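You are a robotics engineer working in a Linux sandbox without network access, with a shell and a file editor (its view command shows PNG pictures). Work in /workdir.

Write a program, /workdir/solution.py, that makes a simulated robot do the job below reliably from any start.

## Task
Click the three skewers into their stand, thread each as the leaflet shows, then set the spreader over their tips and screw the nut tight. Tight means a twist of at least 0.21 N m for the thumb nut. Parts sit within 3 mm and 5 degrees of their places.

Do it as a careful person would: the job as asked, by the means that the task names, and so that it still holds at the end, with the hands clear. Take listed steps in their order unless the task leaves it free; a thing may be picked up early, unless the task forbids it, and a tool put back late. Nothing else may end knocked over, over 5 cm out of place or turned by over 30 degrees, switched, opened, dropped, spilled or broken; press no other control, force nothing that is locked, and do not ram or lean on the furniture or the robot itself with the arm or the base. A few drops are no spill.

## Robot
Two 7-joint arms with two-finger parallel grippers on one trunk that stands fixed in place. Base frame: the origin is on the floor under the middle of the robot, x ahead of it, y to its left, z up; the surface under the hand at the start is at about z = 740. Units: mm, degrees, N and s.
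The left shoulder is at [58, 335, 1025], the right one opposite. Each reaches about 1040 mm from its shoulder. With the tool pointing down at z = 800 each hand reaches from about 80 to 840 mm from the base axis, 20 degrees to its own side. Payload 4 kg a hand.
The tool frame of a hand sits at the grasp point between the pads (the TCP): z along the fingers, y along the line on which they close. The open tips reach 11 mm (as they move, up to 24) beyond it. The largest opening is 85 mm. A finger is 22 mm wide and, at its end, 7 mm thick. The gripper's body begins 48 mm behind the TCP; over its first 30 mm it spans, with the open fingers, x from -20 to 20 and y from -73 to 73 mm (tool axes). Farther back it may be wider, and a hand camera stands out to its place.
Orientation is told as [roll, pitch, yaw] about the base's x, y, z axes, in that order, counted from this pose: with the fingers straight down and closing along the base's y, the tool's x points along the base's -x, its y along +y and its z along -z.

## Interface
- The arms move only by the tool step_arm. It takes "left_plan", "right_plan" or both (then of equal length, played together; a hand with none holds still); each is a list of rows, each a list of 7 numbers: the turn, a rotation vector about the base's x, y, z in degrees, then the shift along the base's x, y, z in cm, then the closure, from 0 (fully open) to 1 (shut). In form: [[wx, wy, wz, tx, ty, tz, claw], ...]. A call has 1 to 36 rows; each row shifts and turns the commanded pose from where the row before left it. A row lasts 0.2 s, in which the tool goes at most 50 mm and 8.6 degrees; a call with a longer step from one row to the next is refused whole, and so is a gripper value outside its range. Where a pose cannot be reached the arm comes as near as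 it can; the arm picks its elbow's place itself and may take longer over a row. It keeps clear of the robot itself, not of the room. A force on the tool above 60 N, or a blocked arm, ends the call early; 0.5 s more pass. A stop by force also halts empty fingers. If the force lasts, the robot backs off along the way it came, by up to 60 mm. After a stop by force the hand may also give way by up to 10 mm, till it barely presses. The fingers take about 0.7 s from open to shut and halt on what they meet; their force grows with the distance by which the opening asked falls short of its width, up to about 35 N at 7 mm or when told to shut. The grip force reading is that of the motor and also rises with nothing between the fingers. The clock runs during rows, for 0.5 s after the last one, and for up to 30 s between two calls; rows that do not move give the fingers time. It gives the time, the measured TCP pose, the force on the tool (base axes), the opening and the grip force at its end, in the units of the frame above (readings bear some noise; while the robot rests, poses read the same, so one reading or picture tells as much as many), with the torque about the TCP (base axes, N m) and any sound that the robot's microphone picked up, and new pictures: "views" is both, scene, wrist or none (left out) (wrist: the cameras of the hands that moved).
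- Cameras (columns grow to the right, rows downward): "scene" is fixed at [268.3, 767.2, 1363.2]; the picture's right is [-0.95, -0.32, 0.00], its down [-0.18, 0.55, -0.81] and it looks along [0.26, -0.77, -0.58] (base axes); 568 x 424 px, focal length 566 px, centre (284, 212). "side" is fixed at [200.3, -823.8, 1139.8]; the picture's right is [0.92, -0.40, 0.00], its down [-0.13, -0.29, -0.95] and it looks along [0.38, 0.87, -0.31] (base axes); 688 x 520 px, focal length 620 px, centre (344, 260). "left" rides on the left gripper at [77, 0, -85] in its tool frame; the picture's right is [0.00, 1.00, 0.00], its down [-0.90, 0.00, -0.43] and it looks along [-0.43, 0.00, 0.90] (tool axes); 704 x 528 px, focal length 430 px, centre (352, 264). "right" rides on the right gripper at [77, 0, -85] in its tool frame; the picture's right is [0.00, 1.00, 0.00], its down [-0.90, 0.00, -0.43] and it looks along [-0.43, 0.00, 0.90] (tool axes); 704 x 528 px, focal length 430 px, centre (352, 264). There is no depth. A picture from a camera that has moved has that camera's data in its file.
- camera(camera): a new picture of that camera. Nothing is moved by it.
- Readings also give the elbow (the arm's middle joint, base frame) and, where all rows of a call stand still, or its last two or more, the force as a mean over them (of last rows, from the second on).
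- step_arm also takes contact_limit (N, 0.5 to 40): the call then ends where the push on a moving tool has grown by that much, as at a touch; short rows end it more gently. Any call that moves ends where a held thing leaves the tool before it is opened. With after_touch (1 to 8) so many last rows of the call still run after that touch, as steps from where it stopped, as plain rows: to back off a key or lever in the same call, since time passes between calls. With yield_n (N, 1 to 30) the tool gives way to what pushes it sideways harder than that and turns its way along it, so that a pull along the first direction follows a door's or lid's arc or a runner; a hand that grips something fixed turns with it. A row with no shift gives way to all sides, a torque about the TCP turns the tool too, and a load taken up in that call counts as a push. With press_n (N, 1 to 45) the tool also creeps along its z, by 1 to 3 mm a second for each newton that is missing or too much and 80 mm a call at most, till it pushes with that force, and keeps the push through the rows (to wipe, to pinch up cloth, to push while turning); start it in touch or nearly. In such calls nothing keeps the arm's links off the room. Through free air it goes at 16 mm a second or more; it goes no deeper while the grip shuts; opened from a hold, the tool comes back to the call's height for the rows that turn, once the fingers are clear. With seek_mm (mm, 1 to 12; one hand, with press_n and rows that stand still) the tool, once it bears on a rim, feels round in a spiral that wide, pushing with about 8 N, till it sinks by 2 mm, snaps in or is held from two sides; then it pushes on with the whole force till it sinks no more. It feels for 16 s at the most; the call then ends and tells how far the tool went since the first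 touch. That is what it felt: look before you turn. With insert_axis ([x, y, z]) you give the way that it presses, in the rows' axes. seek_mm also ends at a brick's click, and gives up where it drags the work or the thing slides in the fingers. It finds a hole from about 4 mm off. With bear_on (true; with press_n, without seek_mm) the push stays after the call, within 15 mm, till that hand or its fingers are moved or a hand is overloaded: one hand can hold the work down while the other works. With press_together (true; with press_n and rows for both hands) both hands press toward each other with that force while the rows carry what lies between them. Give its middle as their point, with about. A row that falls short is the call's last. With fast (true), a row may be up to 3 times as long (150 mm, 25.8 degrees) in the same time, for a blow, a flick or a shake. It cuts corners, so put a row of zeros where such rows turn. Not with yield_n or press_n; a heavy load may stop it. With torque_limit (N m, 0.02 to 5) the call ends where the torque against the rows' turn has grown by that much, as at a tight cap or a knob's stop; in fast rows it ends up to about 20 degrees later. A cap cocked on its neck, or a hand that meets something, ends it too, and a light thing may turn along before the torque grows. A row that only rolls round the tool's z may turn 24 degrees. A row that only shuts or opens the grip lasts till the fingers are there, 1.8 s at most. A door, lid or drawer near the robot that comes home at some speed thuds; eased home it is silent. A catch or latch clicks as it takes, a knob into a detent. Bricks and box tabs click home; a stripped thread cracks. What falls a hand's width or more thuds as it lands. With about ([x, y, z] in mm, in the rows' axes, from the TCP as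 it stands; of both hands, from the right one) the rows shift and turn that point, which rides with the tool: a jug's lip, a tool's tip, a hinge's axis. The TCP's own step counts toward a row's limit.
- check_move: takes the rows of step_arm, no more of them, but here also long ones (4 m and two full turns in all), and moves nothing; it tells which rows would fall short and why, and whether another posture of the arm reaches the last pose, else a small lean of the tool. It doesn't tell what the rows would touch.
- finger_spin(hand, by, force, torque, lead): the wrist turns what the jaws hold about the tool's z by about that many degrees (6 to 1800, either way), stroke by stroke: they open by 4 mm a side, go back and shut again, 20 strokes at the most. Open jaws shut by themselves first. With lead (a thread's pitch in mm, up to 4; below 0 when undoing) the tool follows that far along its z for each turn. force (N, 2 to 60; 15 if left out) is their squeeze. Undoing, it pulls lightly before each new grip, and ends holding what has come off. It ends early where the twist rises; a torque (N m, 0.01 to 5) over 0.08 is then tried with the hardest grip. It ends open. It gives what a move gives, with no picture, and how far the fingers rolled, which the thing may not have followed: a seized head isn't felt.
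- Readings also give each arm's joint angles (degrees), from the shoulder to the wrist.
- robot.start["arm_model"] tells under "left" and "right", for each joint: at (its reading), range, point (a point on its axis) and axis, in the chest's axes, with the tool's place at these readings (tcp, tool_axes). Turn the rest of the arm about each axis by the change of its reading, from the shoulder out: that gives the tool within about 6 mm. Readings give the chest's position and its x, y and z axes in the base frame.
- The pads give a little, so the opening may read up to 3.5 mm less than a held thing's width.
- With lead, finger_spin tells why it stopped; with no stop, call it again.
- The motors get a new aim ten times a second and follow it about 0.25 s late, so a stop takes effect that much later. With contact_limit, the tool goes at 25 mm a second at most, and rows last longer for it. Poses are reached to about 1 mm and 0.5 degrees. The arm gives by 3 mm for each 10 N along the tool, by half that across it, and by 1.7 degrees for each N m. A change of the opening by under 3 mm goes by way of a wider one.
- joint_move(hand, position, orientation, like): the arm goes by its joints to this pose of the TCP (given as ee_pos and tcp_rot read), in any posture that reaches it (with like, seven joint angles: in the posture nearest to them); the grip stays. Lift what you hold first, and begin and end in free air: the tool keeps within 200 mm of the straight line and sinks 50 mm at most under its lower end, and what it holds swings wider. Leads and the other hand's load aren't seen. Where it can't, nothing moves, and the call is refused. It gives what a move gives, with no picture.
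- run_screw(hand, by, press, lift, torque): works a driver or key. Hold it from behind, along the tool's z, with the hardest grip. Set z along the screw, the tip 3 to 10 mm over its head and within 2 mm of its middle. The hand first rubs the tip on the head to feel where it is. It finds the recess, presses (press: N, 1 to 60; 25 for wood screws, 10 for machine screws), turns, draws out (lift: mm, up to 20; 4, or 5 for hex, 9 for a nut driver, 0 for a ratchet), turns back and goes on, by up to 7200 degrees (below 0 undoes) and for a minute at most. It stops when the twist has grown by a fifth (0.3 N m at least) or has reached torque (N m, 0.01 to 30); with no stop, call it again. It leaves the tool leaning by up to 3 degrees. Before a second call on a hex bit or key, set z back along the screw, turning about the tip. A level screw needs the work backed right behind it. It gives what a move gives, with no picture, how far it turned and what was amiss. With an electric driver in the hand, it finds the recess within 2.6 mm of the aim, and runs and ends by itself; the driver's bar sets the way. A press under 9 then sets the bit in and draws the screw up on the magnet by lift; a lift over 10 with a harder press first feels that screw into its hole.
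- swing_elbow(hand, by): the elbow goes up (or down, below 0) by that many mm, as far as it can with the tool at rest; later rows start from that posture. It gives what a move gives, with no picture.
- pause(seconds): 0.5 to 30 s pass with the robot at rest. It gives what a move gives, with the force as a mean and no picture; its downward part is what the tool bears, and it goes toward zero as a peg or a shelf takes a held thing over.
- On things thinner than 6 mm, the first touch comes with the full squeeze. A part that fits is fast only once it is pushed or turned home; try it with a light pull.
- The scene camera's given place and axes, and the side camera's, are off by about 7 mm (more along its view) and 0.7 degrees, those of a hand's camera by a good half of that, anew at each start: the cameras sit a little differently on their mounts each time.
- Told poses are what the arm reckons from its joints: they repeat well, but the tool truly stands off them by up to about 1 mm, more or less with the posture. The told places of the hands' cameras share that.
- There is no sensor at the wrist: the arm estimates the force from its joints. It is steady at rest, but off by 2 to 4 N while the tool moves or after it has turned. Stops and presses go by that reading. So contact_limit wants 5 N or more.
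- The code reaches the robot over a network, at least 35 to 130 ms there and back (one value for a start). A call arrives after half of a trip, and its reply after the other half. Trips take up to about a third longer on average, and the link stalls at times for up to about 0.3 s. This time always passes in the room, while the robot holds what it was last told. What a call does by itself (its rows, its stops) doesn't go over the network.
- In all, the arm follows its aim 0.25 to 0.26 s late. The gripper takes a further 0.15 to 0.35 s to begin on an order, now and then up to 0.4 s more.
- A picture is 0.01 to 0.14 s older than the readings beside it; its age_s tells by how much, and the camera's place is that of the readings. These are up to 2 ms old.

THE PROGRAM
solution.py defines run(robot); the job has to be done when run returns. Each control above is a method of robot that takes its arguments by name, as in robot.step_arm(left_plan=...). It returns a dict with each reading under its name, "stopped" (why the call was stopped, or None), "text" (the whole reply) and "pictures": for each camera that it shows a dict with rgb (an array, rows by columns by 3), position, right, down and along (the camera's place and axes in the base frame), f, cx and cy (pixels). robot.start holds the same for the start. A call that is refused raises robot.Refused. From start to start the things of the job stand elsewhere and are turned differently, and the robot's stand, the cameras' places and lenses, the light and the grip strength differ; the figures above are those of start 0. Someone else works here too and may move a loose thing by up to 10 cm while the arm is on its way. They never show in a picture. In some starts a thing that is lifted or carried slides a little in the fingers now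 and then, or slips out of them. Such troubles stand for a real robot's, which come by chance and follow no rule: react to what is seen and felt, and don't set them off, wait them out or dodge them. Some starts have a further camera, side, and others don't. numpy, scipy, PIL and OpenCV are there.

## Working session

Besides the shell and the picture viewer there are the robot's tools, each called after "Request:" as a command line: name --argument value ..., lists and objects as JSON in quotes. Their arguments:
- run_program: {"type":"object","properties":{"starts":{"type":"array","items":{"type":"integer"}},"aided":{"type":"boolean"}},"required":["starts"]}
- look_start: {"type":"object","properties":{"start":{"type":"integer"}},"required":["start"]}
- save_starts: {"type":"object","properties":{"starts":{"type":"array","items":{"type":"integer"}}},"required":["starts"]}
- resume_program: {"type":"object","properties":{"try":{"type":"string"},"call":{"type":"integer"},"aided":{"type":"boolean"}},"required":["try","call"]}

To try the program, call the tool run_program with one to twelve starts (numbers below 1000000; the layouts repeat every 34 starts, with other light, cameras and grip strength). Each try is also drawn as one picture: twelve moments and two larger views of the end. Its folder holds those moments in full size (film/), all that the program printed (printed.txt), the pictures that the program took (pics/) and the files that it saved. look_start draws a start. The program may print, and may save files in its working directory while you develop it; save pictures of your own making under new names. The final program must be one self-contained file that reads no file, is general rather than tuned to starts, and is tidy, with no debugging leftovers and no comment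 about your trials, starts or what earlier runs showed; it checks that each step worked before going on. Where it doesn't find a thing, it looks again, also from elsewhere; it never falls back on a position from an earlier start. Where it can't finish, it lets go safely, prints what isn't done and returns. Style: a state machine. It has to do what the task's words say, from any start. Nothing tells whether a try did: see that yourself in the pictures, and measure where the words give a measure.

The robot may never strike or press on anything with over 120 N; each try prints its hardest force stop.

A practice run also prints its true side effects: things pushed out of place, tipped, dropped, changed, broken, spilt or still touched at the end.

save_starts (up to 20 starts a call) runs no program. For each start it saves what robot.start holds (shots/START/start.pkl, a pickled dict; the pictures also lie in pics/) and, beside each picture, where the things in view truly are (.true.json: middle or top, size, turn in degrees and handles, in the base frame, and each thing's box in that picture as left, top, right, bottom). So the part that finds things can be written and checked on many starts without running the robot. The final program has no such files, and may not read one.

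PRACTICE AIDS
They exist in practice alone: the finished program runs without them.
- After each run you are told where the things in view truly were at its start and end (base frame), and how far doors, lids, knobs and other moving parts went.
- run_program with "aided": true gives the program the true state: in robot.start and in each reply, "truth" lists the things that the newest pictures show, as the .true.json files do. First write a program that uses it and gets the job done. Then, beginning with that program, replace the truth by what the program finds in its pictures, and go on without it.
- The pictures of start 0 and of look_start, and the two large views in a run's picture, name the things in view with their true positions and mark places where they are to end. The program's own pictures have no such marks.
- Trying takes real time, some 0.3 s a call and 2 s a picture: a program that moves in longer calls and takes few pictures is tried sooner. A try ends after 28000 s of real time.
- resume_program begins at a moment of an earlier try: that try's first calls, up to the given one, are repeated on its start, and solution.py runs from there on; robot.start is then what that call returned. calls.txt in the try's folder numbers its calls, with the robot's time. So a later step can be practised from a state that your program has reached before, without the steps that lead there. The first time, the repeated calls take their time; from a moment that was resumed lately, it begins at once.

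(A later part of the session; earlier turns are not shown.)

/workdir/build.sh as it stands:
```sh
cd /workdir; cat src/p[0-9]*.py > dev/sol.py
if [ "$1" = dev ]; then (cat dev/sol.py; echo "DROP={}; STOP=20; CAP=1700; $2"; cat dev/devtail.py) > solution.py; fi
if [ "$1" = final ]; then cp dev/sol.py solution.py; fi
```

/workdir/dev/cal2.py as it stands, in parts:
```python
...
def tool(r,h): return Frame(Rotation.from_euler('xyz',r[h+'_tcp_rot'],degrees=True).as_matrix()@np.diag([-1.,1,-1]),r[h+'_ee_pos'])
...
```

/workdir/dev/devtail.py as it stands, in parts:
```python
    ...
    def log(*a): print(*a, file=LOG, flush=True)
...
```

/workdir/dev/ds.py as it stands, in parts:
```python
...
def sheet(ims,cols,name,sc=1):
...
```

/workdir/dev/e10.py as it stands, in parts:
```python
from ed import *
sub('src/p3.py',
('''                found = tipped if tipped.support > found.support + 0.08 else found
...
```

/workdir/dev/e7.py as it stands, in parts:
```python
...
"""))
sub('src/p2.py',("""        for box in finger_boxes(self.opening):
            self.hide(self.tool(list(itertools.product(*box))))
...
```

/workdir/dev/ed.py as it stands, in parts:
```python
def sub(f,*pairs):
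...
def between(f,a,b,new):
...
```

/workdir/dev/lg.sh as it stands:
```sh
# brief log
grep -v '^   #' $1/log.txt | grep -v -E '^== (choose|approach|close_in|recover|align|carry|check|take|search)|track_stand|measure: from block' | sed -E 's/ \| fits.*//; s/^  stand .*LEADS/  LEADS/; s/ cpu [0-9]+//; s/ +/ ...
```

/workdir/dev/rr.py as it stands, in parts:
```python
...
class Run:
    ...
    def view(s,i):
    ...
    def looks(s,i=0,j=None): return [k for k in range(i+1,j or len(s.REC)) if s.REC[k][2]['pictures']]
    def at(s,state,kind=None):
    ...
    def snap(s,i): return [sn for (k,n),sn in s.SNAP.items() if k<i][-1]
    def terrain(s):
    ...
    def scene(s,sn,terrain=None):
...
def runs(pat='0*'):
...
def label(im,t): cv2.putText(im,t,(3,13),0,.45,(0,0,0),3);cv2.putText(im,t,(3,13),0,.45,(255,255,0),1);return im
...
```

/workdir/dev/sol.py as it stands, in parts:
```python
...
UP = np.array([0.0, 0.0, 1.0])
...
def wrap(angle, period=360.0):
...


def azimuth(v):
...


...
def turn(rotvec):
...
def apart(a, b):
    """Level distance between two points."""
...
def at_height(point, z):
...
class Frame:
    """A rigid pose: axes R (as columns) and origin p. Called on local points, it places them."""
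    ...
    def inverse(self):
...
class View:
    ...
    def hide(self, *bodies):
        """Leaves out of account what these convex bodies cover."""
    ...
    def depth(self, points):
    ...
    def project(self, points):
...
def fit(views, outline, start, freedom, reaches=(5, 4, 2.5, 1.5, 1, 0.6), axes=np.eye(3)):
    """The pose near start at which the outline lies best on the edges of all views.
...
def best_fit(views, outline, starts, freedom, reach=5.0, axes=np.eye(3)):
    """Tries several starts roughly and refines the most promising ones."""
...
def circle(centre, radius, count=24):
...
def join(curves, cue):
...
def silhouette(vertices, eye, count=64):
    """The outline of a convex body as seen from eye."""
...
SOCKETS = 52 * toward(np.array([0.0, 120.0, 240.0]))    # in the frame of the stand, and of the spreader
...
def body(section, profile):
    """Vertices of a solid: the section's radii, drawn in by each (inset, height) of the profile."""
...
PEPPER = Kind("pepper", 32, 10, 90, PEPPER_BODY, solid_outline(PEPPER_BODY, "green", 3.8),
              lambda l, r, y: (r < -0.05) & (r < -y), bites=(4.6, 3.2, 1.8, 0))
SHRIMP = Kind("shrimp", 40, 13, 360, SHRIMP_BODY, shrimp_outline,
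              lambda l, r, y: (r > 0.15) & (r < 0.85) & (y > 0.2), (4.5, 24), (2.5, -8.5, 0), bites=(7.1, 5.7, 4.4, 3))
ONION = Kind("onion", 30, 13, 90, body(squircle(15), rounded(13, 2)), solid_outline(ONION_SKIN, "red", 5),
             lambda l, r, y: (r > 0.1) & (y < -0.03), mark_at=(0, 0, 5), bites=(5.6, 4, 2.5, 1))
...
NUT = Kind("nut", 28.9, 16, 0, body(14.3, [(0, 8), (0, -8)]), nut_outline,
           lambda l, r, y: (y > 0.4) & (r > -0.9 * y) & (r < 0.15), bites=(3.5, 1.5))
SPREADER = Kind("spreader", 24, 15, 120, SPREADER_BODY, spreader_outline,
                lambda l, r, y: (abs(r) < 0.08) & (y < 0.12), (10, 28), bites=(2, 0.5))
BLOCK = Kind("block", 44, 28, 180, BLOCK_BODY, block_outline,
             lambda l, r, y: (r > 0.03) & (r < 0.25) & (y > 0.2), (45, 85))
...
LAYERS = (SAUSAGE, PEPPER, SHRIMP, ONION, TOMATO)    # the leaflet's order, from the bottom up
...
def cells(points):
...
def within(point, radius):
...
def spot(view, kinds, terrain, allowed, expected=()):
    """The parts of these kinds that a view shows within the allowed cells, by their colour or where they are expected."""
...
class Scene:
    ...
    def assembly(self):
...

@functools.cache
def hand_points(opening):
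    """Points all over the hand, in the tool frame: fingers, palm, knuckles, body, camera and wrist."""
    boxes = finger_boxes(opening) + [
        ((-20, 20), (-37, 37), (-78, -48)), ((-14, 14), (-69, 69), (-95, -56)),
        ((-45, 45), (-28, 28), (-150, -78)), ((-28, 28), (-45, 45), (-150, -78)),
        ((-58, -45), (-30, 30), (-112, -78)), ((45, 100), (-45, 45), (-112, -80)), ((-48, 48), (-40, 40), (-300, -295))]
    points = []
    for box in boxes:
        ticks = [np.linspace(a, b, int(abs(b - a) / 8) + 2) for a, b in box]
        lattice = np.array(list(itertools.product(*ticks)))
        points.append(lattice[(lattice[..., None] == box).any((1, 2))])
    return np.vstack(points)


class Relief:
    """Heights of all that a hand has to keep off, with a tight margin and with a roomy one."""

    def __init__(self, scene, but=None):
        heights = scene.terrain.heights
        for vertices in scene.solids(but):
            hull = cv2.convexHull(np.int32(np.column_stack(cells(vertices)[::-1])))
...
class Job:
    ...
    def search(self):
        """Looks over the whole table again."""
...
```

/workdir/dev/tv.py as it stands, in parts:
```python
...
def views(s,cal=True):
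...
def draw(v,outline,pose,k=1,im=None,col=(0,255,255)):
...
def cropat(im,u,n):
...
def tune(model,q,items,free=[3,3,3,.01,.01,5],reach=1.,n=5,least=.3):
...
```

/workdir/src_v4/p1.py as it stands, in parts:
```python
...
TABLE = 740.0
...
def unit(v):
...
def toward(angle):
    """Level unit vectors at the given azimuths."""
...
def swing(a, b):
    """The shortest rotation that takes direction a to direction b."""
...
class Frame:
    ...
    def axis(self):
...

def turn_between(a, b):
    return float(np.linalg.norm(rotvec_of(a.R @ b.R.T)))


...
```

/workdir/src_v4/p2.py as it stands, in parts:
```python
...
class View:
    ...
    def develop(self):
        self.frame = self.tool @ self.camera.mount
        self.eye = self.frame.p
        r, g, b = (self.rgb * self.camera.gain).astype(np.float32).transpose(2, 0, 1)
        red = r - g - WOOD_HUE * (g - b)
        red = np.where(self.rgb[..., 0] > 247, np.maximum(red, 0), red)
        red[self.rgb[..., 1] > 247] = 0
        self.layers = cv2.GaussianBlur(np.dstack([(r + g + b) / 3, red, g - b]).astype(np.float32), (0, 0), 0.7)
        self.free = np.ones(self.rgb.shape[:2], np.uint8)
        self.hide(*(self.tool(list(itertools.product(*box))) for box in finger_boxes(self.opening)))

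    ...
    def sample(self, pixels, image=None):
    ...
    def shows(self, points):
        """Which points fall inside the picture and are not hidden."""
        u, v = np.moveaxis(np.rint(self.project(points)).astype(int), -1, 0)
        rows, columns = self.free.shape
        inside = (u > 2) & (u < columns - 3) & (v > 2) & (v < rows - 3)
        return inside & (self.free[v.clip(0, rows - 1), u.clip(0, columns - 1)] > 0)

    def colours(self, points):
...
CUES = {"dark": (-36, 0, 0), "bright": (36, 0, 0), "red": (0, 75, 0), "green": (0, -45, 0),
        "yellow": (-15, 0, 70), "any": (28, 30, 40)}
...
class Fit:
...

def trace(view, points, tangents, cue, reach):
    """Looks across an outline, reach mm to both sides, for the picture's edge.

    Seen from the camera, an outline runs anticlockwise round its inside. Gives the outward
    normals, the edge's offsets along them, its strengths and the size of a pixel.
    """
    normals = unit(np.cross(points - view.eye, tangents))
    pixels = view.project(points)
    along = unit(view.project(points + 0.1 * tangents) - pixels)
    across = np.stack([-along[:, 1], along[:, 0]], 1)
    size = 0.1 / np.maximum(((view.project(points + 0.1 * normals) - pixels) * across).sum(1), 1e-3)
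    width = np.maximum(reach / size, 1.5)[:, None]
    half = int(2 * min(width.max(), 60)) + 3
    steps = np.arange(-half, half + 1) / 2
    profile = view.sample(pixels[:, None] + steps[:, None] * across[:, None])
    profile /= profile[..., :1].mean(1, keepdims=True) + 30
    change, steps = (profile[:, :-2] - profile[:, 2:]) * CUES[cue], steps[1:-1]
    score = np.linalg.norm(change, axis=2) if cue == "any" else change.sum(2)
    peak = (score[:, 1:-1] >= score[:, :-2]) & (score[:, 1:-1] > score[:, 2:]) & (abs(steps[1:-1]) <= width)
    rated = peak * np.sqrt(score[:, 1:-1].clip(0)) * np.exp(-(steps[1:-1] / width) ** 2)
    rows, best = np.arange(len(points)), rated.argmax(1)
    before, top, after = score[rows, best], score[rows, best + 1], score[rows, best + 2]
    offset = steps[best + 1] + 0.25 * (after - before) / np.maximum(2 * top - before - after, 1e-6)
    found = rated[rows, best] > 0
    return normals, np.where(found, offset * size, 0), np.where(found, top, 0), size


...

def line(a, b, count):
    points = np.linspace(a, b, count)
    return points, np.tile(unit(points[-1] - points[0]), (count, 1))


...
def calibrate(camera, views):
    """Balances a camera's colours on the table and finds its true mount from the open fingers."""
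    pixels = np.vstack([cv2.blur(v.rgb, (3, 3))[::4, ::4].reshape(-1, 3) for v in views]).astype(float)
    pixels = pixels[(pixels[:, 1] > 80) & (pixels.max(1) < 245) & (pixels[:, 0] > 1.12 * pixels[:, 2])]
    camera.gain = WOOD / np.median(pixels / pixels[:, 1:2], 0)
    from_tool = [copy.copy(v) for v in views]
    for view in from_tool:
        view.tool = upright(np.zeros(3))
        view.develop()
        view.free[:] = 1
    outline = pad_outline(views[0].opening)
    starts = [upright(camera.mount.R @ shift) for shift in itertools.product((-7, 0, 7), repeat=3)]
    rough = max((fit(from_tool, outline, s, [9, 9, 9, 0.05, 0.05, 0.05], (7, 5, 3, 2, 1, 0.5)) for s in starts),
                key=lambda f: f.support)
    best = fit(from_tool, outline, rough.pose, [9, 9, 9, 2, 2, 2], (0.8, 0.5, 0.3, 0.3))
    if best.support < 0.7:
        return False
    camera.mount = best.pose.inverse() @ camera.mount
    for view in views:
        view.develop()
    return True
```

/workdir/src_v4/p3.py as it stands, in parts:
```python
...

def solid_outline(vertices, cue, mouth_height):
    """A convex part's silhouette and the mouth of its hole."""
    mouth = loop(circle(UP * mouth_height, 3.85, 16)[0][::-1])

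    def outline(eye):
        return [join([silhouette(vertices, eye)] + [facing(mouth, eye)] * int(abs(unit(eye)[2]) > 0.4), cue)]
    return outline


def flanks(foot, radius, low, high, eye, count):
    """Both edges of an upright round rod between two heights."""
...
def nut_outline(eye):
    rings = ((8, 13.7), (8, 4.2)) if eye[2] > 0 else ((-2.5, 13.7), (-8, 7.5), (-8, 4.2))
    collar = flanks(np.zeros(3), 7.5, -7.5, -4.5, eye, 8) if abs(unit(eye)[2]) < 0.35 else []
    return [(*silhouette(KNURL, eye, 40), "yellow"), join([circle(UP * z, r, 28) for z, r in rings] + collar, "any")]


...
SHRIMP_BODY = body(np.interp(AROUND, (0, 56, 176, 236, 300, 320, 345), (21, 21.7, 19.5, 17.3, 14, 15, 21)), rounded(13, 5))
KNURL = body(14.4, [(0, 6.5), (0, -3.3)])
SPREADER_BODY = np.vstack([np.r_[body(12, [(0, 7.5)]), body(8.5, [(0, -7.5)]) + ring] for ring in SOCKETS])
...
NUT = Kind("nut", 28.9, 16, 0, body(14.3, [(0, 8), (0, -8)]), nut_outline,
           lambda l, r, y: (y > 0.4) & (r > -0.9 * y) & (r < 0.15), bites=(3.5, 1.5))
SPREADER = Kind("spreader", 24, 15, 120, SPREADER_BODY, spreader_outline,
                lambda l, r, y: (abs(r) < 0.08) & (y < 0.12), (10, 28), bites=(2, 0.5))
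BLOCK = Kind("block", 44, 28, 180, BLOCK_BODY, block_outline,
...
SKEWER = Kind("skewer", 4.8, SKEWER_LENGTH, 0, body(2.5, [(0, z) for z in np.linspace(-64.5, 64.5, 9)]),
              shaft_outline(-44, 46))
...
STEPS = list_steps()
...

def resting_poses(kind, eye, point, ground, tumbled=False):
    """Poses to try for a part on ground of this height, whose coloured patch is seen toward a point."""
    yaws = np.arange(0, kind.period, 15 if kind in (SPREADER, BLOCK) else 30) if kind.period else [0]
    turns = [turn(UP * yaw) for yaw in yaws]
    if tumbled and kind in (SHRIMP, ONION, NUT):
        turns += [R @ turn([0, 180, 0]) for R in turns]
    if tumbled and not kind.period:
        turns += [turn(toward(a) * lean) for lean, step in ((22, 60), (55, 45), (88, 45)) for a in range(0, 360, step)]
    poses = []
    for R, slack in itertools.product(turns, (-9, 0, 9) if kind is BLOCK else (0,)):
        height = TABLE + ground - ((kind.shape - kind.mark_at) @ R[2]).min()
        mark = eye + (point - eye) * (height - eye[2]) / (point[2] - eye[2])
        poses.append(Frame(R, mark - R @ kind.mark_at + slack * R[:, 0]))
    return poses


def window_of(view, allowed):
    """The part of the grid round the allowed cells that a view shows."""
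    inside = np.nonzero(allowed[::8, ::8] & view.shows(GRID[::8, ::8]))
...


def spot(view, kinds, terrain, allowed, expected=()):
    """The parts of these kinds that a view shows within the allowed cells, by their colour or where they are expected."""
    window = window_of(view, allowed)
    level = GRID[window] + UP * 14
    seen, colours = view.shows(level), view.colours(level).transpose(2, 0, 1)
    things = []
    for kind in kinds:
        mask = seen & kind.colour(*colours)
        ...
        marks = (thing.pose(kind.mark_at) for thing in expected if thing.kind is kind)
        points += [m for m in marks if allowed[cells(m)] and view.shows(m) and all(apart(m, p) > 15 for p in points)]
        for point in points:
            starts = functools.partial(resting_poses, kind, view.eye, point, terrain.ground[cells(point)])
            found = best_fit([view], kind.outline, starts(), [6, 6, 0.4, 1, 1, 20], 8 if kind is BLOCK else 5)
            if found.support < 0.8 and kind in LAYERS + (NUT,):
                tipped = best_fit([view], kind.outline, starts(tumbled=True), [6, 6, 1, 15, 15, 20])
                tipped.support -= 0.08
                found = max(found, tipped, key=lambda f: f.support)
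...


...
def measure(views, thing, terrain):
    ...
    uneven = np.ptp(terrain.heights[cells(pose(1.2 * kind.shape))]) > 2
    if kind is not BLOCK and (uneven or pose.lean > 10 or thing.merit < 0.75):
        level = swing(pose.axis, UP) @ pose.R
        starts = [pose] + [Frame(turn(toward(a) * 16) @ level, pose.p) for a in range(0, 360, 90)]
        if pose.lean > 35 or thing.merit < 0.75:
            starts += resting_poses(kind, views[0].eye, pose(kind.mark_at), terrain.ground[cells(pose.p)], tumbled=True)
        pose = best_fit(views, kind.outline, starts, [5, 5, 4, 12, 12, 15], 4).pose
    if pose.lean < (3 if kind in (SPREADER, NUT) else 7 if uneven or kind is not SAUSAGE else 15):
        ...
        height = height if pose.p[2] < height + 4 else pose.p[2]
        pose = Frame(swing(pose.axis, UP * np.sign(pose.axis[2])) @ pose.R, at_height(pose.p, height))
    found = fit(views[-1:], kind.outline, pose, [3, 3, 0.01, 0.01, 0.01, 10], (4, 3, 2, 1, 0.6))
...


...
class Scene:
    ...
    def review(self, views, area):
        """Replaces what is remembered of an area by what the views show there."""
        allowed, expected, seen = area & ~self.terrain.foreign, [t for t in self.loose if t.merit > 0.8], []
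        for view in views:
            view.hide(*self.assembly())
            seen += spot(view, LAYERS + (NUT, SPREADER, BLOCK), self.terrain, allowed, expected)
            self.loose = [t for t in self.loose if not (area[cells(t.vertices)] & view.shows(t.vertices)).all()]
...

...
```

View /workdir/view/a.png

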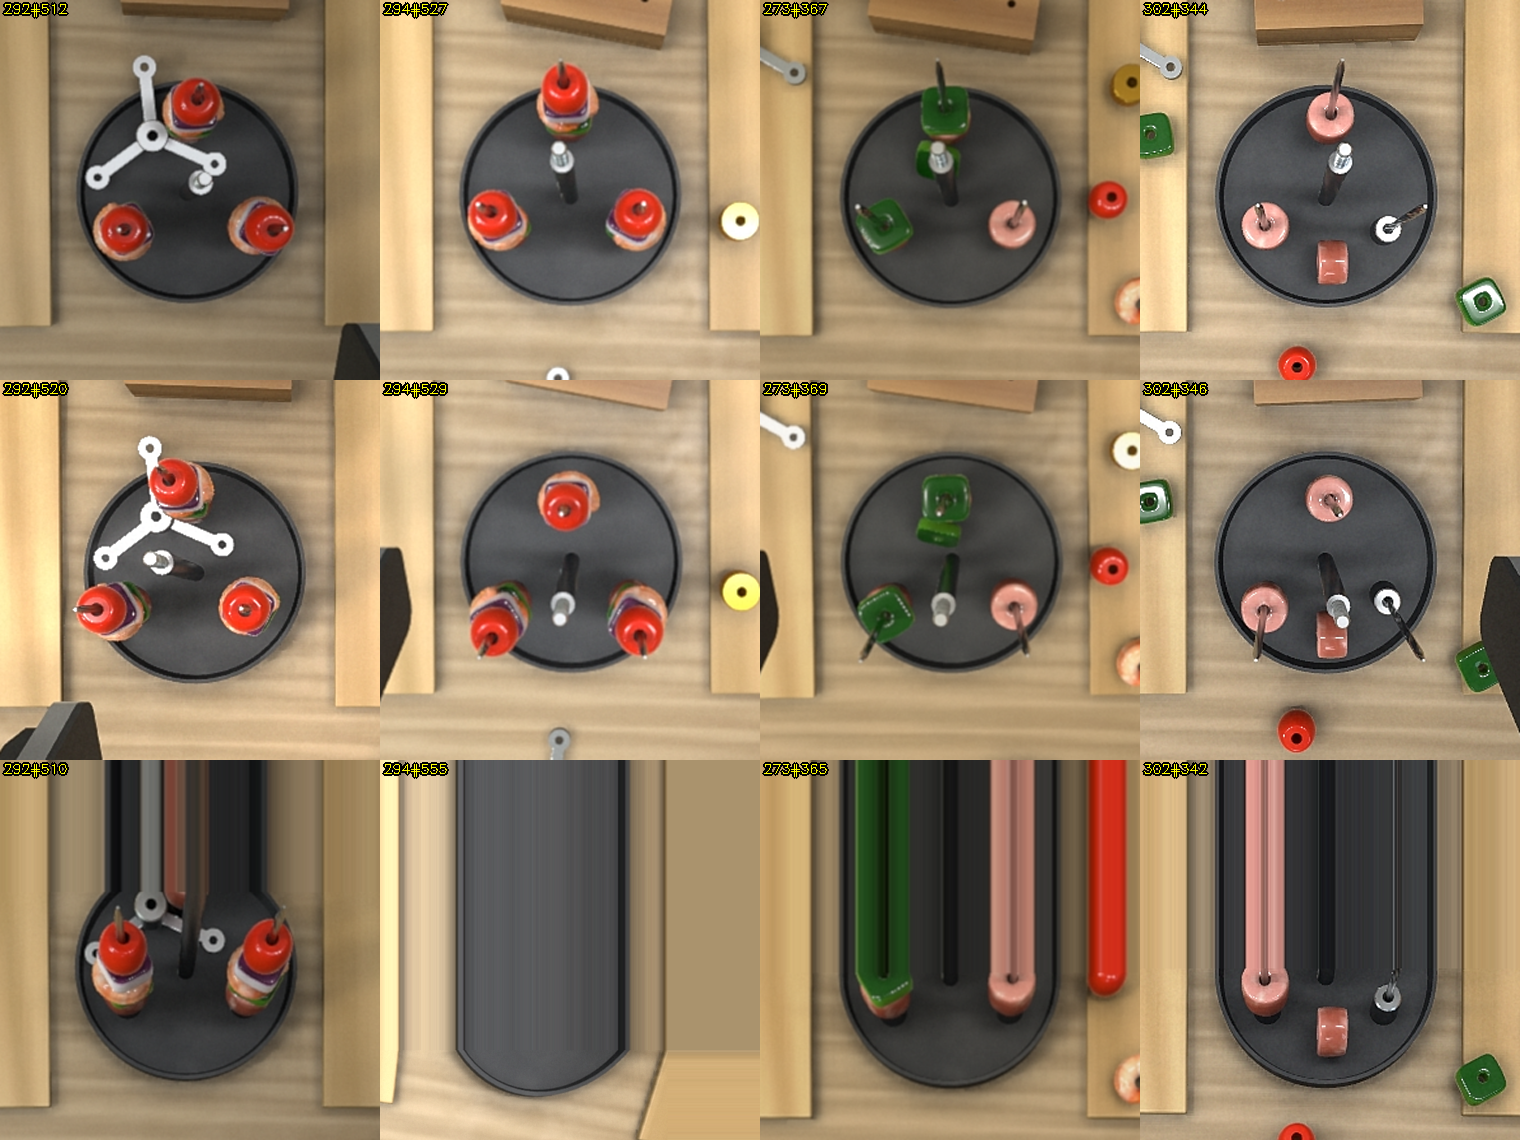

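```bash
cd /workdir/dev; cat > t57.py <<'E'
from rr import *
import re
for r in runs(sys.argv[1]):
    L=open(r.dir+'/log.txt').read().split('\n');call=0;inj=False
    for k,l in enumerate(L):
        m=re.match(r'   #(\d+)',l)
        if m: call=int(m[1])
        if 'INJECTED' in l: inj=True
        m=re.search(r'SETBACK the (\w+) left',l)
        if m:
            nxt=[re.match(r'== (\w+) \[(\d+)',x) for x in L[k:]];nxt=[x for x in nxt if x]
            out=''
            for j in r.looks(call)[:9]:
                T=r.REC[j][2].get('truth') or []
                st=Frame(*r.snap(j)['stand']);before=[np.array(p[1]) for kk,p,u in r.snap(call)['loose'] if kk==m[1]]
                for t in T:
                    c=np.array(t['centre']);q=st.inverse()(c)
                    if m[1] in t['name'] and all(apart(c,b)>8 for b in before) and min(apart(q,s) for s in SOCKETS)>6: out=f"r{np.hypot(*q[:2]):.0f} az{wrap(azimuth(q),120):.0f} z{q[2]:.0f} t{t.get('tilt')}"
            print(r.name,m[1],'inj'*inj,out,end=' | ');inj=False
E
python t57.py '01[0-3]'; echo; grep -c '== drag' ../runs/013*/log.txt | tr '\n' ' '
cat > t56.py <<'E'
from rr import *
ims=[]
for s in (294,304):
    r=Run(s)
    A=r.at('approach',SPREADER)
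    for i,sn in (A[:3]):
        t=[Frame(*p) for k,p,u in sn['loose'] if k=='spreader'][0]
        for j in (r.looks(i)[0],):
            v=r.view(j);n=int(150*v.f/v.depth(t.p))
            ims.append(label(cv2.resize(cropat(v.rgb,v.project(t.p),n),(300,300),interpolation=cv2.INTER_CUBIC),v.tag))
sheet(ims,5,'a')
E
python t56.py
```

```text
207 skewer inj r1 az-5 z77 t0 | 207 skewer inj r1 az15 z77 t0 | 209 skewer inj r3 az-18 z77 t0 | 209 skewer inj r5 az58 z77 t0 | 210 skewer inj r2 az-19 z77 t0 | 210 skewer inj r3 az59 z77 t0 | 211 skewer inj r1 az16 z77 t0 | 211 skewer inj r4 az-45 z77 t0 | 212 skewer inj r2 az20 z77 t0 | 212 skewer inj r3 az-40 z77 t0 | 214 skewer inj r2 az-2 z77 t0 | 214 skewer inj r4 az-57 z77 t0 | 215 skewer inj r0 az-37 z77 t0 | 215 skewer inj r4 az-28 z77 t0 | 216 skewer inj r1 az-10 z77 t0 | 216 skewer inj r3 az-31 z77 t0 | 217 skewer inj  | 217 skewer inj  | 219 skewer inj  | 219 skewer inj  | 219 skewer inj  | 220 skewer inj  | 220 skewer inj  | 220 skewer inj  | 223 skewer inj  | 223 skewer inj  | 223 skewer inj  | 225 skewer inj  | 225 skewer inj  | 225 skewer   | 225 skewer inj  | 229 skewer inj  | 229 skewer inj  | 229 skewer inj  | 230 skewer inj  | 230 skewer inj  | 231 skewer inj  | 231 skewer inj  | 239 nut   | 252 shrimp  r198 az-38 z12 t175 | 252 onion  r50 az59 z14 t0 | 268 shrimp  r185 az49 z7 t0 | 268 shrimp   | 272 shrimp  r284 az-39 z7 t0 | 272 shrimp inj r142 az-22 z7 t0 | 272 tomato inj r214 az-14 z12 t0 | 273 sausage inj r130 az13 z10 t180 | 273 pepper inj r27 az23 z24 t118 | 276 sausage inj r246 az-9 z14 t18 | 276 onion inj r191 az-17 z6 t180 | 276 nut inj  | 289 skewer inj r2 az4 z77 t0 | 289 shrimp inj r174 az-15 z7 t0 | 289 nut inj  | 290 sausage inj r52 az-53 z18 t0 | 290 pepper inj r52 az-44 z13 t180 | 290 onion inj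 r253 az37 z6 t0 | 292 tomato  r174 az31 z21 t57 | 292 spreader inj  | 294 skewer inj r0 az10 z77 t0 | 294 spreader inj  | 300 pepper inj r172 az-5 z5 t0 | 300 nut inj  | 302 sausage inj r122 az-16 z16 t180 | 302 sausage inj r63 az-58 z25 t90 | 304 skewer inj r2 az21 z77 t0 | 304 pepper inj r127 az-25 z11 t0 | 304 shrimp inj r111 az26 z13 t0 | 304 spreader inj  | 
../runs/013_start272/log.txt:0 ../runs/013_start273/log.txt:0 ../runs/013_start276/log.txt:0 ../runs/013_start289/log.txt:0 ../runs/013_start290/log.txt:1 ../runs/013_start292/log.txt:0 ../runs/013_start294/log.txt:0 ../runs/013_start300/log.txt:0 ../runs/013_start302/log.txt:4 ../runs/013_start304/log.txt:0 
```

View /workdir/view/a.png

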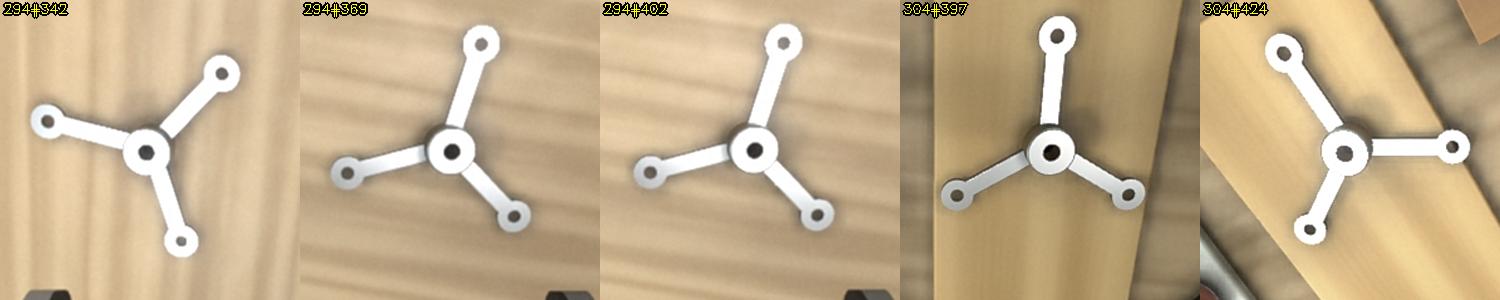

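```bash
cd /workdir/dev; cat > t58.py <<'E'
from rr import *
ims=[]
for s,kind,idx in ((294,SPREADER,(1,2)),(289,NUT,(0,1))):
    r=Run(s);ter=r.terrain()
    A=r.at('approach',kind)
    for k in idx:
        i,sn=A[k];sc=r.scene(sn,ter);t=[t for t in sc.loose if t.kind is kind][0]
        v=r.view(r.looks(i)[0]);print(v.tag,t.merit,t.pose.p,'foreign',ter.foreign[cells(t.pose.p)],v.project(t.pose.p))
        v.hide(*sc.assembly())
        f=best_fit([v],kind.outline,[t.pose],[6,6,.4,1,1,20]);print(f.support,f.exposure,f.pose.p)
        print([(x.kind.name,x.merit) for x in spot(v,LAYERS+(NUT,SPREADER,BLOCK),ter,within(t.pose.p,40),[t])])
        n=int(150*v.f/v.depth(t.pose.p))
        im=draw(v,kind.outline,f.pose,2);im[cv2.resize(v.free,None,fx=2,fy=2)==0]//=2
        ims.append(label(cv2.resize(cropat(im,v.project(t.pose.p)*2,2*n),(380,380),interpolation=cv2.INTER_AREA),v.tag))
sheet(ims,4,'a')
E
python t58.py
```

```text
294#369 0.8109074366408289 [436.33  66.32 747.57] foreign False [442.67 232.26]
0.9605318735290151 1.0 [436.92  66.43 747.74]
[]
294#402 0.7013455694447186 [435.85  67.1  747.49] foreign False [444.43 232.95]
0.9477752441107999 1.0 [437.    66.43 747.71]
[]
289#382 0.839268057729829 [ 630.98 -225.92  747.96] foreign False [446.13 188.09]
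0.9440358093130327 1.0 [ 630.35 -224.62  747.95]
[]
289#402 0.9395652824634602 [ 630.24 -224.51  747.98] foreign False [446.75 184.86]
0.9452252643143799 1.0 [ 630.5  -224.49  747.97]
[]
```

View /workdir/view/a.png

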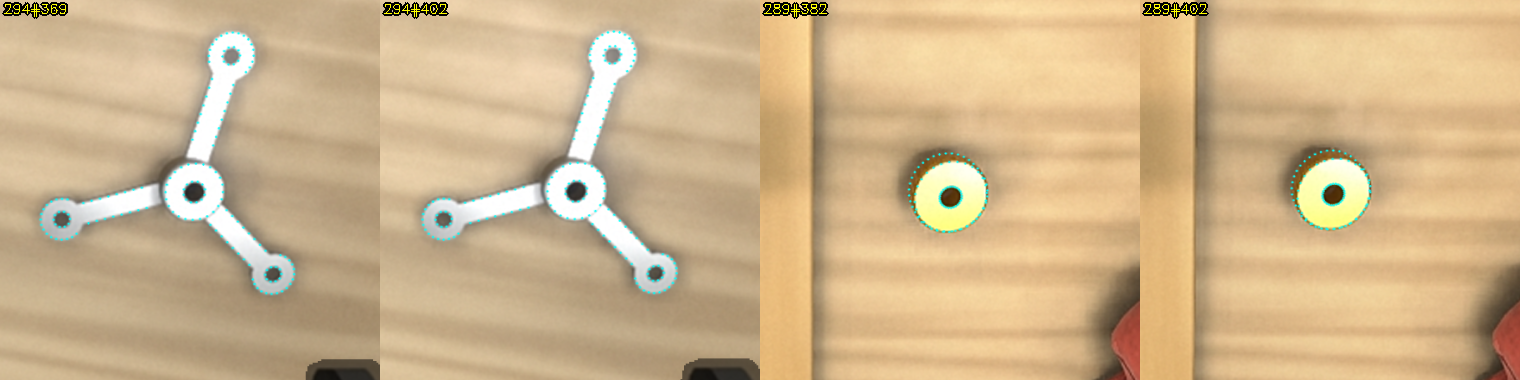

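```bash
cd /workdir; grep -B9 -A22 '== drag' runs/013_start290/log.txt | sed -E 's/ \| fits.*//; s/ j \[.*\]//; s/ +/ /g' | cut -c1-200; grep -A5 -m1 '== drag' runs/013_start302/log.txt | sed -E 's/ j \[.*\]//'| cut -c1-200; cat dev/t52.py; python -c "import mujoco" 2>&1; python -c "import pybullet" 2>&1 | tail -1
```

```text
 #211 488.7 l n3 views=wrist [511.9, 90.7, 934.9] F [1.5, 1.0, 1.3] op 84.6 
== close_in [8 pepper] cpu 68
 #212 491.8 l n4 [527.8, 32.4, 904.0] F [0.9, 0.0, 0.9] op 60.1 
 #213 492.9 l n3 views=wrist [527.9, 32.5, 903.9] F [0.8, 0.4, 1.3] op 60.1 
 measure: from pepper [536.8 25.3 753.2] yaw 55.0 lean 0.3 s0.82 TRUE green pepper s[537.0, 26.0, 753.0]y-34.0t180 -> [536.9 26.3 753. ] yaw 56.3 lean 0.0
== take [8 pepper] cpu 69
 grasp left cost 13.39 [528.7 32.1 782.4] yaw -165.0 lean 30.0 to 15 open 0 thing [536.9 26.3 753. ] yaw 56.3 lean 0.0 hold z None drag [-11.9 21.2 0. ]
 #214 495.0 l n4 [528.4, 33.0, 809.3] F [1.0, -0.4, 1.5] op 0.0 
 #215 496.8 l n6 contact_limit=8 [528.4, 32.8, 784.0] F [-1.0, 1.6, 3.8] op 0.0 
== drag [8 pepper] cpu 69
 #216 497.9 l n2 contact_limit=8 [528.1, 32.9, 784.1] F [-1.5, 0.2, 0.8] op 0.0 {'stopped': 'stopped in row 2 (left hand): the force on the tool changed '}
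 #217 500.0 l n8 [515.9, 53.9, 783.3] F [-0.2, 0.0, 0.2] op 0.0 
 #218 501.8 l n5 [516.2, 53.8, 935.4] F [0.6, -0.7, -1.1] op 0.0 
== choose [8 pepper] cpu 69
== approach [8 pepper] cpu 69
 grasp right cost 9.18 [517.9 49.9 771.9] yaw 161.3 lean 40.0 to -19 open 42 thing [525. 47.5 753. ] yaw 56.3 lean 0.0 hold z 18.9 drag None
 #219 505.0 l n11 [479.8, 430.2, 1010.2] F [-0.7, -0.7, -2.1] op 0.0 
 #220 509.3 r n15 [537.8, 106.9, 934.1] F [-1.0, -2.2, -1.3] op 85.0 
 #221 511.2 r n3 views=wrist [537.1, 107.3, 934.1] F [-1.3, -1.7, -0.7] op 85.0 
== choose [8 pepper] cpu 70
== approach [8 pepper] cpu 70
 grasp right cost 9.35 [523.6 36. 774.9] yaw 157.3 lean 39.8 to -22 open 61 thing [530.5 33.3 753.2] yaw 52.3 lean 0.3 hold z 21.7 drag None
 #222 513.0 r n1 [546.6, 91.6, 933.7] F [-1.1, -1.6, -1.7] op 85.0 
 #223 514.1 r n3 views=wrist [546.8, 91.5, 933.7] F [-0.9, -2.0, -2.0] op 85.0 
== close_in [8 pepper] cpu 71
 #224 516.5 r n5 [523.6, 35.7, 820.5] F [-0.3, -2.2, -1.9] op 61.2 
 #225 517.7 r n3 views=wrist [523.7, 35.7, 820.5] F [-1.0, -2.8, -2.5] op 61.2 
 measure: from pepper [530.7 33.3 753.2] yaw 52.5 lean 0.3 s0.86 TRUE green pepper s[532.0, 34.0, 753.0]y-36.0t180 -> [531.2 33.4 753. ] yaw 56.2 lean 0.0
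== take [8 pepper] cpu 72
 grasp right cost 9.55 [524.1 35.8 774.7] yaw 161.2 lean 40.0 to -19 open 53 thing [531.2 33.4 753. ] yaw 56.2 lean 0.0 hold z 21.7 drag None
 #226 519.0 r n2 [524.7, 35.7, 814.8] F [-1.5, -2.5, -1.5] op 53.0 
 #227 521.4 r n9 contact_limit=8 [524.2, 35.8, 773.7] F [0.0, 0.0, 1.5] op 53.0 
== drag [5 sausage] cpu 55
   #172 407.5 r n2 contact_limit=8 [568.5, -4.0, 807.6] F [0.2, -0.6, 2.1] op 0.0 {'stopped': 'stopped in row 2 (right hand): the force on the tool changed'}
   #173 409.1 r n5 [583.2, -5.9, 805.6] F [0.3, -1.4, 0.9] op 0.0 
   #174 410.6 r n4 [582.7, -7.1, 935.5] F [0.9, 0.2, -0.1] op 0.0 
== choose [5 sausage] cpu 55
== search [5 sausage] cpu 55
from rr import *
rng=np.random.default_rng(0)
def cases(S=(252,239,266),N=5):
    for s in S:
        r=Run(s);ter=r.terrain()
        for n in(4,7,10,13,14):
            i,sn=[x for x in r.at('align') if x[1]['n']==min(n,13)][0];n+=2*(n==14);sc=r.scene(sn,ter);sc.done=STEPS[:n];ter.place_dish(sc.stand.p);k=STEPS[n].kind;w=k.width/2;base=sc.loose
            for j in range(N):
                while 1:
                    p=np.r_[rng.uniform(-70,70,2),DISH_FLOOR+k.height/2]
                    if 7+w<np.hypot(*p[:2])<81-w and min(apart(p,q) for q in SOCKETS)>w+(10 if k.height<20 else 17): break
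                t=Thing(k,sc.stand@upright(p,rng.uniform(0,360)));sc.loose=base+[t];yield s,n,j,sc,t,p
def again(sc,g):
    if g.drag is None: return ''
    g.thing.pose+=g.drag;p=sc.stand.inverse()(g.thing.pose.p);g=jobof(sc).plan_taking([g.thing],.2);return f' D r{np.hypot(*p[:2]):.0f}a{azimuth(p):.0f} '+(f'c{g.cost:.0f}' if g.drag is None else 'DD')
if __name__=='__main__':
    for s,n,j,sc,t,p in cases():
        t0=time.time();g=jobof(sc).plan_taking([t],.2)
        print(('\n%d %s '%(s,t.kind.name[:4]))*(j==0)+f'r{np.hypot(*p[:2]):.0f}a{azimuth(p):.0f}:'+(f'c{g.cost:.0f} l{g.tool.lean:.0f}'+again(sc,g) if g.tool else 'X'),end=' | ',flush=True)
ModuleNotFoundError: No module named 'pybullet'
```

```bash
cd /tmp; python -c "import mujoco; print(mujoco.__version__)"
```

```text
3.10.0
```

```bash
cd /workdir/dev; cat > t59.py <<'E'
from rr import *
items=[];ims=[]
def model(q):
    KN=body(q[0],[(0,q[1]),(0,q[2])])
    def outline(eye):
        if eye[2]>0: rings=[circle(UP*8,q[3],28),circle(UP*8,q[4],20)]
        else: rings=[circle(UP*-8,q[5],28),circle(UP*-8,q[4],20),circle(UP*q[2],q[0],28)]
        return [(*silhouette(KN,eye,40),'yellow'),join(rings,'any')]
    return outline
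for s in (276,289,300,272,290,304):
    r=Run(s)
    for k,(i,sn) in enumerate(r.at('close_in',NUT)):
        t=[Frame(*p) for kk,p,u in sn['loose'] if kk=='nut'][0]
        flip=k>0 and s in(276,289)
        V=[r.view(j) for j in (r.looks(0,i+1)[-1],r.looks(i)[0])]
        p=Frame(turn([0,180*flip,0]),at_height(t.p,748) if flip else t.p)
        p=best_fit(V,model([14.4,6.5,-2,13.7,4.2,8.5]),[p+[a,b,0] for a in(-3,0,3) for b in (-3,0,3)],[4,4,.01,.01,.01,.01]).pose
        items.append((p,V))
q=tune(model,[14.4,6.5,-2,13.7,4.2,8.5],items,free=[3,3,.3,.01,.01,.01])
for p,V in items[:3]+items[9:11]+items[-1:]:
    for v in V:
        f=fit([v],model(q),p,[3,3,.01,.01,.01,.01]);n=int(45*v.f/v.depth(p.p))
        ims.append(label(cv2.resize(cropat(draw(v,model(q),f.pose,3),v.project(p.p)*3,3*n),(240,240),interpolation=cv2.INTER_AREA),f'{v.tag} {f.support:.2f}'))
for s,kind,k in((276,ONION,0),(252,SHRIMP,0),(290,PEPPER,0)):
    r=Run(s)
    for i,sn in r.at('close_in',kind):
        V=[r.view(j) for j in (r.looks(0,i+1)[-1],r.looks(i)[0])]
        T=[t for t in V[1].truth if kind.name in t['name'] and t['tilt']>150 and apart(t['centre'],V[1].tool.p)<20]
        if T:
            for v in V:
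                c=np.array(T[0]['centre']);ims.append(label(cv2.resize(cropat(v.rgb,v.project(c),int(60*v.f/v.depth(c))),(240,240),interpolation=cv2.INTER_CUBIC),v.tag))
            break
sheet(ims,6,'a')
E
python t59.py
```

```text
20 [14.58  6.5  -2.84 13.68  4.22  9.06] 
    [ 0.13 -0.03 -0.15  0.    0.89] [0.2  0.1  0.1  0.   0.05] 0.7085414412296633
```

View /workdir/view/a.png

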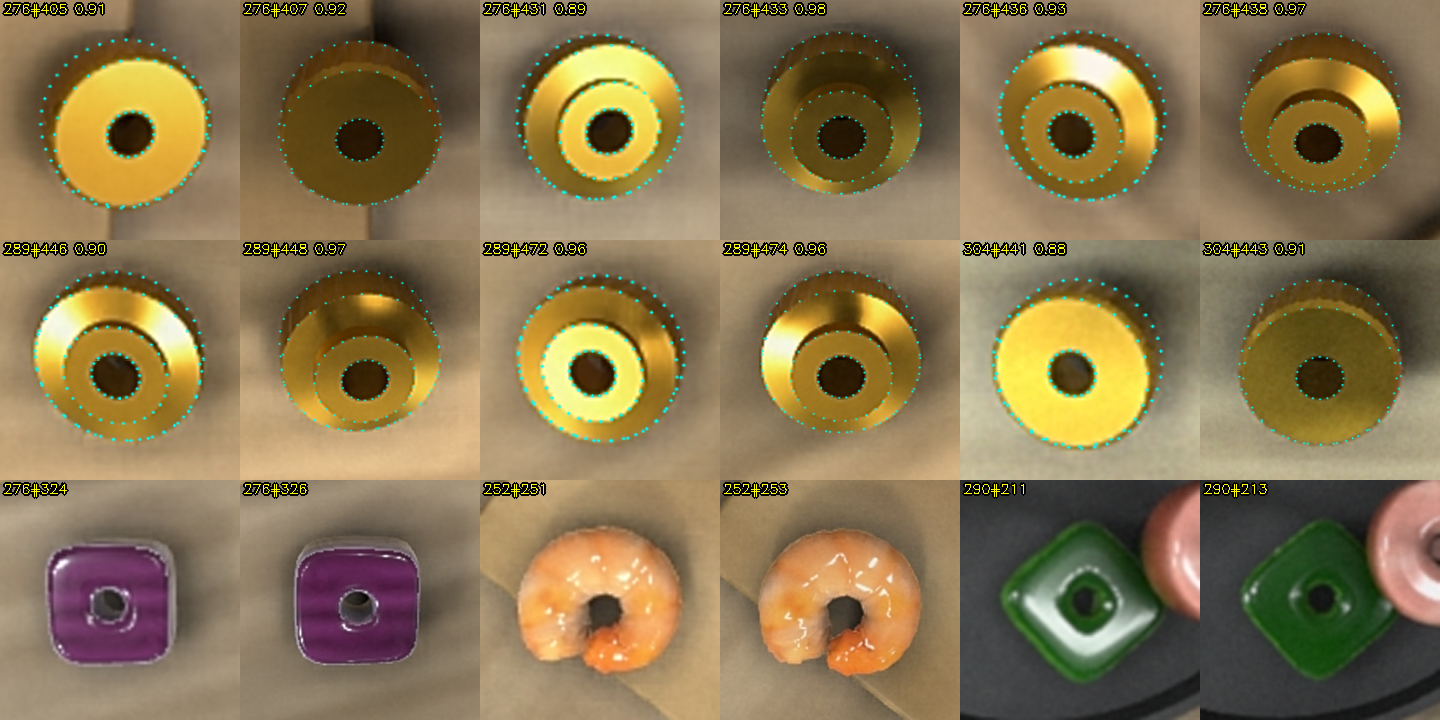

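```bash
cd /workdir; cat > dev/e11.py <<'E'
from ed import *
sub('src/p2.py',
('''        self.free = np.ones(self.rgb.shape[:2], np.uint8)
''','''        self.free = np.pad(np.ones_like(self.rgb[3:-3, 3:-3, 0], np.uint8), 3)
'''),
('''        u, v = np.moveaxis(np.rint(self.project(points)).astype(int), -1, 0)
        rows, columns = self.free.shape
        inside = (u > 2) & (u < columns - 3) & (v > 2) & (v < rows - 3)
        return inside & (self.free[v.clip(0, rows - 1), u.clip(0, columns - 1)] > 0)
''','''        u, v = np.moveaxis(np.rint(self.project(points)).astype(int), -1, 0)
        return self.free[v.clip(0, self.free.shape[0] - 1), u.clip(0, self.free.shape[1] - 1)] > 0
'''),
('''        view.free[:] = 1
''','''        view.free[3:-3, 3:-3] = 1
'''),
('''def trace(view''','''def edge_score(change, cue):
    change = change * np.float32(CUES[cue])
    return np.linalg.norm(change, axis=2) if cue == "any" else change.sum(2)


def trace(view'''),
('''    change, steps = (profile[:, :-2] - profile[:, 2:]) * CUES[cue], steps[1:-1]
    score = np.linalg.norm(change, axis=2) if cue == "any" else change.sum(2)
''','''    score, steps = edge_score(profile[:, :-2] - profile[:, 2:], cue), steps[1:-1]
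'''),
('''def line(a, b''','''def likeliest(view, outline, poses, reach=9.0, count=3):
    """Those of many poses whose outlines, shifted level by up to reach mm, meet the most edges."""
    span, fits = np.arange(-reach, reach + 1, 1.8), []
    shifts = np.array(list(itertools.product(span, span, [0])))
    for pose in poses:
        offsets, scores = (view.project(pose.p + shifts) - view.project(pose.p))[:, None], []
        for points, tangents, cue in outline(pose.inverse()(view.eye)):
            points = pose(points[::2])
            outward = 1.4 * unit(np.cross(points - view.eye, tangents[::2] @ pose.R.T))
            inner, outer = (view.sample(view.project(points + way * outward) + offsets) for way in (-1, 1))
            score = edge_score((inner - outer) / (inner + outer + 60)[..., :1] / 3, cue).clip(0, 1)
            scores.append(np.where(view.sample(view.project(points) + offsets, view.free), score, 0.4))
        support = np.hstack(scores).mean(1)
        fits.append(Fit(pose + shifts[support.argmax()], support.max()))
    return [f.pose for f in sorted(fits, key=lambda f: -f.support)[:count]]


def line(a, b'''))
sub('src/p3.py',
('''    rings = ((8, 13.7), (8, 4.2)) if eye[2] > 0 else ((-2.5, 13.7), (-8, 7.5), (-8, 4.2))
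    collar = flanks(np.zeros(3), 7.5, -7.5, -4.5, eye, 8) if abs(unit(eye)[2]) < 0.35 else []
''','''    rings = ((8, 13.7), (8, 4.2)) if eye[2] > 0 else ((-2.8, 14.5), (-8, 9), (-8, 4.2))
    collar = flanks(np.zeros(3), 9, -7.7, -5.5, eye, 8) if abs(unit(eye)[2]) < 0.35 else []
'''),
('''(0, 6.5), (0, -3.3)]''','''(0, 6.5), (0, -2.8)]'''),
('''def solid_outline(vertices, cue, mouth_height):
    """A convex part's silhouette and the mouth of its hole."""
''','''def solid_outline(vertices, cue, mouth_height):
    """The silhouette of a convex part with two like faces, and the mouth of its hole."""
'''),
('''        return [join([silhouette(vertices, eye)] + [facing''','''        rim = silhouette(vertices * [1, 1, np.copysign(1, eye[2])], eye)
        return [join([rim] + [facing'''),
('''(y < 0.12), (10, 28), bites''','''(y < 0.12), (10, 28), (0, 0, 7), bites'''),
('''(r < 0.15), bites=(3.5''','''(r < 0.15), mark_at=(0, 0, 4), bites=(3.5'''),
('''        allowed, expected, seen = area & ~self.terrain.foreign, [t for t in self.loose if t.merit > 0.8], []
''','''        allowed, expected, seen = area & ~self.terrain.foreign, [t for t in self.loose if t.merit > 0.68], []
        kinds = dict.fromkeys([step.kind for step in STEPS[len(self.done):] if step.kind is not SKEWER] + [BLOCK])
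'''),
('''spot(view, LAYERS + (NUT, SPREADER, BLOCK), self''','''spot(view, list(kinds), self'''),
('''    """The parts of these kinds that a view shows within the allowed cells, by their colour or where they are expected."""
''','''    """The parts of these kinds that a view shows within the allowed cells, by their colour or where they are expected.

    Parts of the first kind are also known when they have tumbled.
    """
'''),
('''            starts = functools.partial(resting_poses, kind, view.eye, point, terrain.ground[cells(point)])
            found = best_fit([view], kind.outline, starts(), [6, 6, 0.4, 1, 1, 20], 8 if kind is BLOCK else 5)
            if found.support < 0.8 and kind in LAYERS + (NUT,):
                tipped = best_fit([view], kind.outline, starts(tumbled=True), [6, 6, 1, 15, 15, 20])
''','''            starts = functools.partial(resting_poses, view, kind, point, terrain)
            found = best_fit([view], kind.outline, starts(), [6, 6, 0.4, 1, 1, 20], 5 if kind is BLOCK else 3)
            if found.support < 0.85 and kind is kinds[0]:
                tipped = best_fit([view], kind.outline, starts(tumbled=True), [6, 6, 1, 15, 15, 20], 3)
'''),
('''all(apart(m, p) > 15 for p in points)''','''all(apart(m, p) > 5 for p in points)'''),
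('''    if kind is not BLOCK and (uneven or pose.lean > 10 or thing.merit < 0.75):
        level = swing(pose.axis, UP) @ pose.R
        starts = [pose] + [Frame(turn(toward(a) * 16) @ level, pose.p) for a in range(0, 360, 90)]
        if pose.lean > 35 or thing.merit < 0.75:
            starts += resting_poses(kind, views[0].eye, pose(kind.mark_at), terrain.ground[cells(pose.p)], tumbled=True)
''','''    if kind is not BLOCK and (uneven or pose.lean > 5 or thing.merit < 0.8):
        starts = [pose] + [Frame(turn(toward(a) * 16) @ levelled(pose), pose.p) for a in range(0, 360, 90)]
        for view in views if pose.lean > 5 or thing.merit < 0.8 else ():
            starts += resting_poses(view, kind, pose(kind.mark_at), terrain, tumbled=True)
'''),
('''Frame(swing(pose.axis, UP * np.sign(pose.axis[2])) @ pose.R, at_height''','''Frame(levelled(pose), at_height'''))
between('src/p3.py','def resting_poses','def window_of','''@functools.cache
def resting_turns(kind, tumbled):
    """The ways a part may be turned: about the plumb line or, if it has tumbled, about any axis."""
    step = {SPREADER: 6, BLOCK: 5}.get(kind, 30 if tumbled else 15)
    spins = [turn(UP * yaw) for yaw in np.arange(0, kind.period or 1, step)]
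    leans = (0,) if not tumbled else (0, 12, 180) if kind is SPREADER else range(0, 181 if kind in (SHRIMP, NUT) else 91, 30)
    return [turn(toward(a) * lean) @ spin for lean in leans for spin in spins
            for a in np.linspace(0, 360, 1 + int(15 * np.sin(np.radians(lean))), endpoint=False)]


def resting_poses(view, kind, point, terrain, tumbled=False):
    """The likeliest poses of a part on the ground, whose coloured patch is seen toward a point."""
    poses = []
    for R in resting_turns(kind, tumbled):
        height = TABLE + terrain.ground[cells(point)] - ((kind.shape - kind.mark_at) @ R[2]).min()
        mark = view.eye + (point - view.eye) * (height - view.eye[2]) / (point[2] - view.eye[2])
        poses.append(Frame(R, mark - R @ kind.mark_at))
    return likeliest(view, kind.outline, poses, 16.2 if kind is BLOCK else 10.8, 5 if tumbled else 2)


''')
sub('src/p1.py',('''def turn_between''','''def levelled(pose):
    """The pose's axes with z set plumb, whichever end is up."""
    return swing(pose.axis, UP * np.copysign(1, pose.axis[2])) @ pose.R


def turn_between'''))
sub('src/p2.py',('poses, reach=9.0, count=3)','poses, reach, count)'))
E
python dev/e11.py; sh build.sh; cd dev; (time python t53.py 0 > /tmp/a0.txt 2>&1 & python t53.py 1 > /tmp/a1.txt 2>&1; wait; cat /tmp/a0.txt; echo; cat /tmp/a1.txt); python t58.py
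```

```text
1 y-0 s0.80 m0.67   sau40 | 17 y-1 s0.88 m0.81   | 20 y0 s0.81 m0.86   | 23 y-0 s0.75 m0.78   | 30 y0 s0.77 m0.85   sau28 | 32 y0 s0.91 m0.74   | 
4 y-0 s0.88 m0.71   | 18 y0 s0.90 m0.84   | 22 y0 s0.81 m0.84   | 28 y-31 s0.82 m0.86   | 31 y0 s0.77 m0.74   | 33 y0 s0.79 m0.66   | 294#369 0.8109074366408289 [436.33  66.32 747.57] foreign False [442.67 232.26]
0.960531872653233 1.0 [436.92  66.43 747.74]
[('spreader', np.float64(0.958763472120015))]
294#402 0.7013455694447186 [435.85  67.1  747.49] foreign False [444.43 232.95]
0.9477752476828953 1.0 [437.    66.43 747.71]
[('spreader', np.float64(0.9461549890929846))]
289#382 0.839268057729829 [ 630.98 -225.92  747.96] foreign False [446.13 188.09]
0.9408862053197048 1.0 [ 630.45 -224.54  747.96]
[('nut', np.float64(0.9412711591683696)), ('nut', np.float64(0.942231325504074))]
289#402 0.9395652824634602 [ 630.24 -224.51  747.98] foreign False [446.75 184.86]
0.9357945500654384 1.0 [ 630.52 -224.48  747.97]
[('nut', np.float64(0.9400810328258825)), ('nut', np.float64(0.9390297049327626))]
real	1m12.977s
user	1m11.727s
sys	0m0.542s
```

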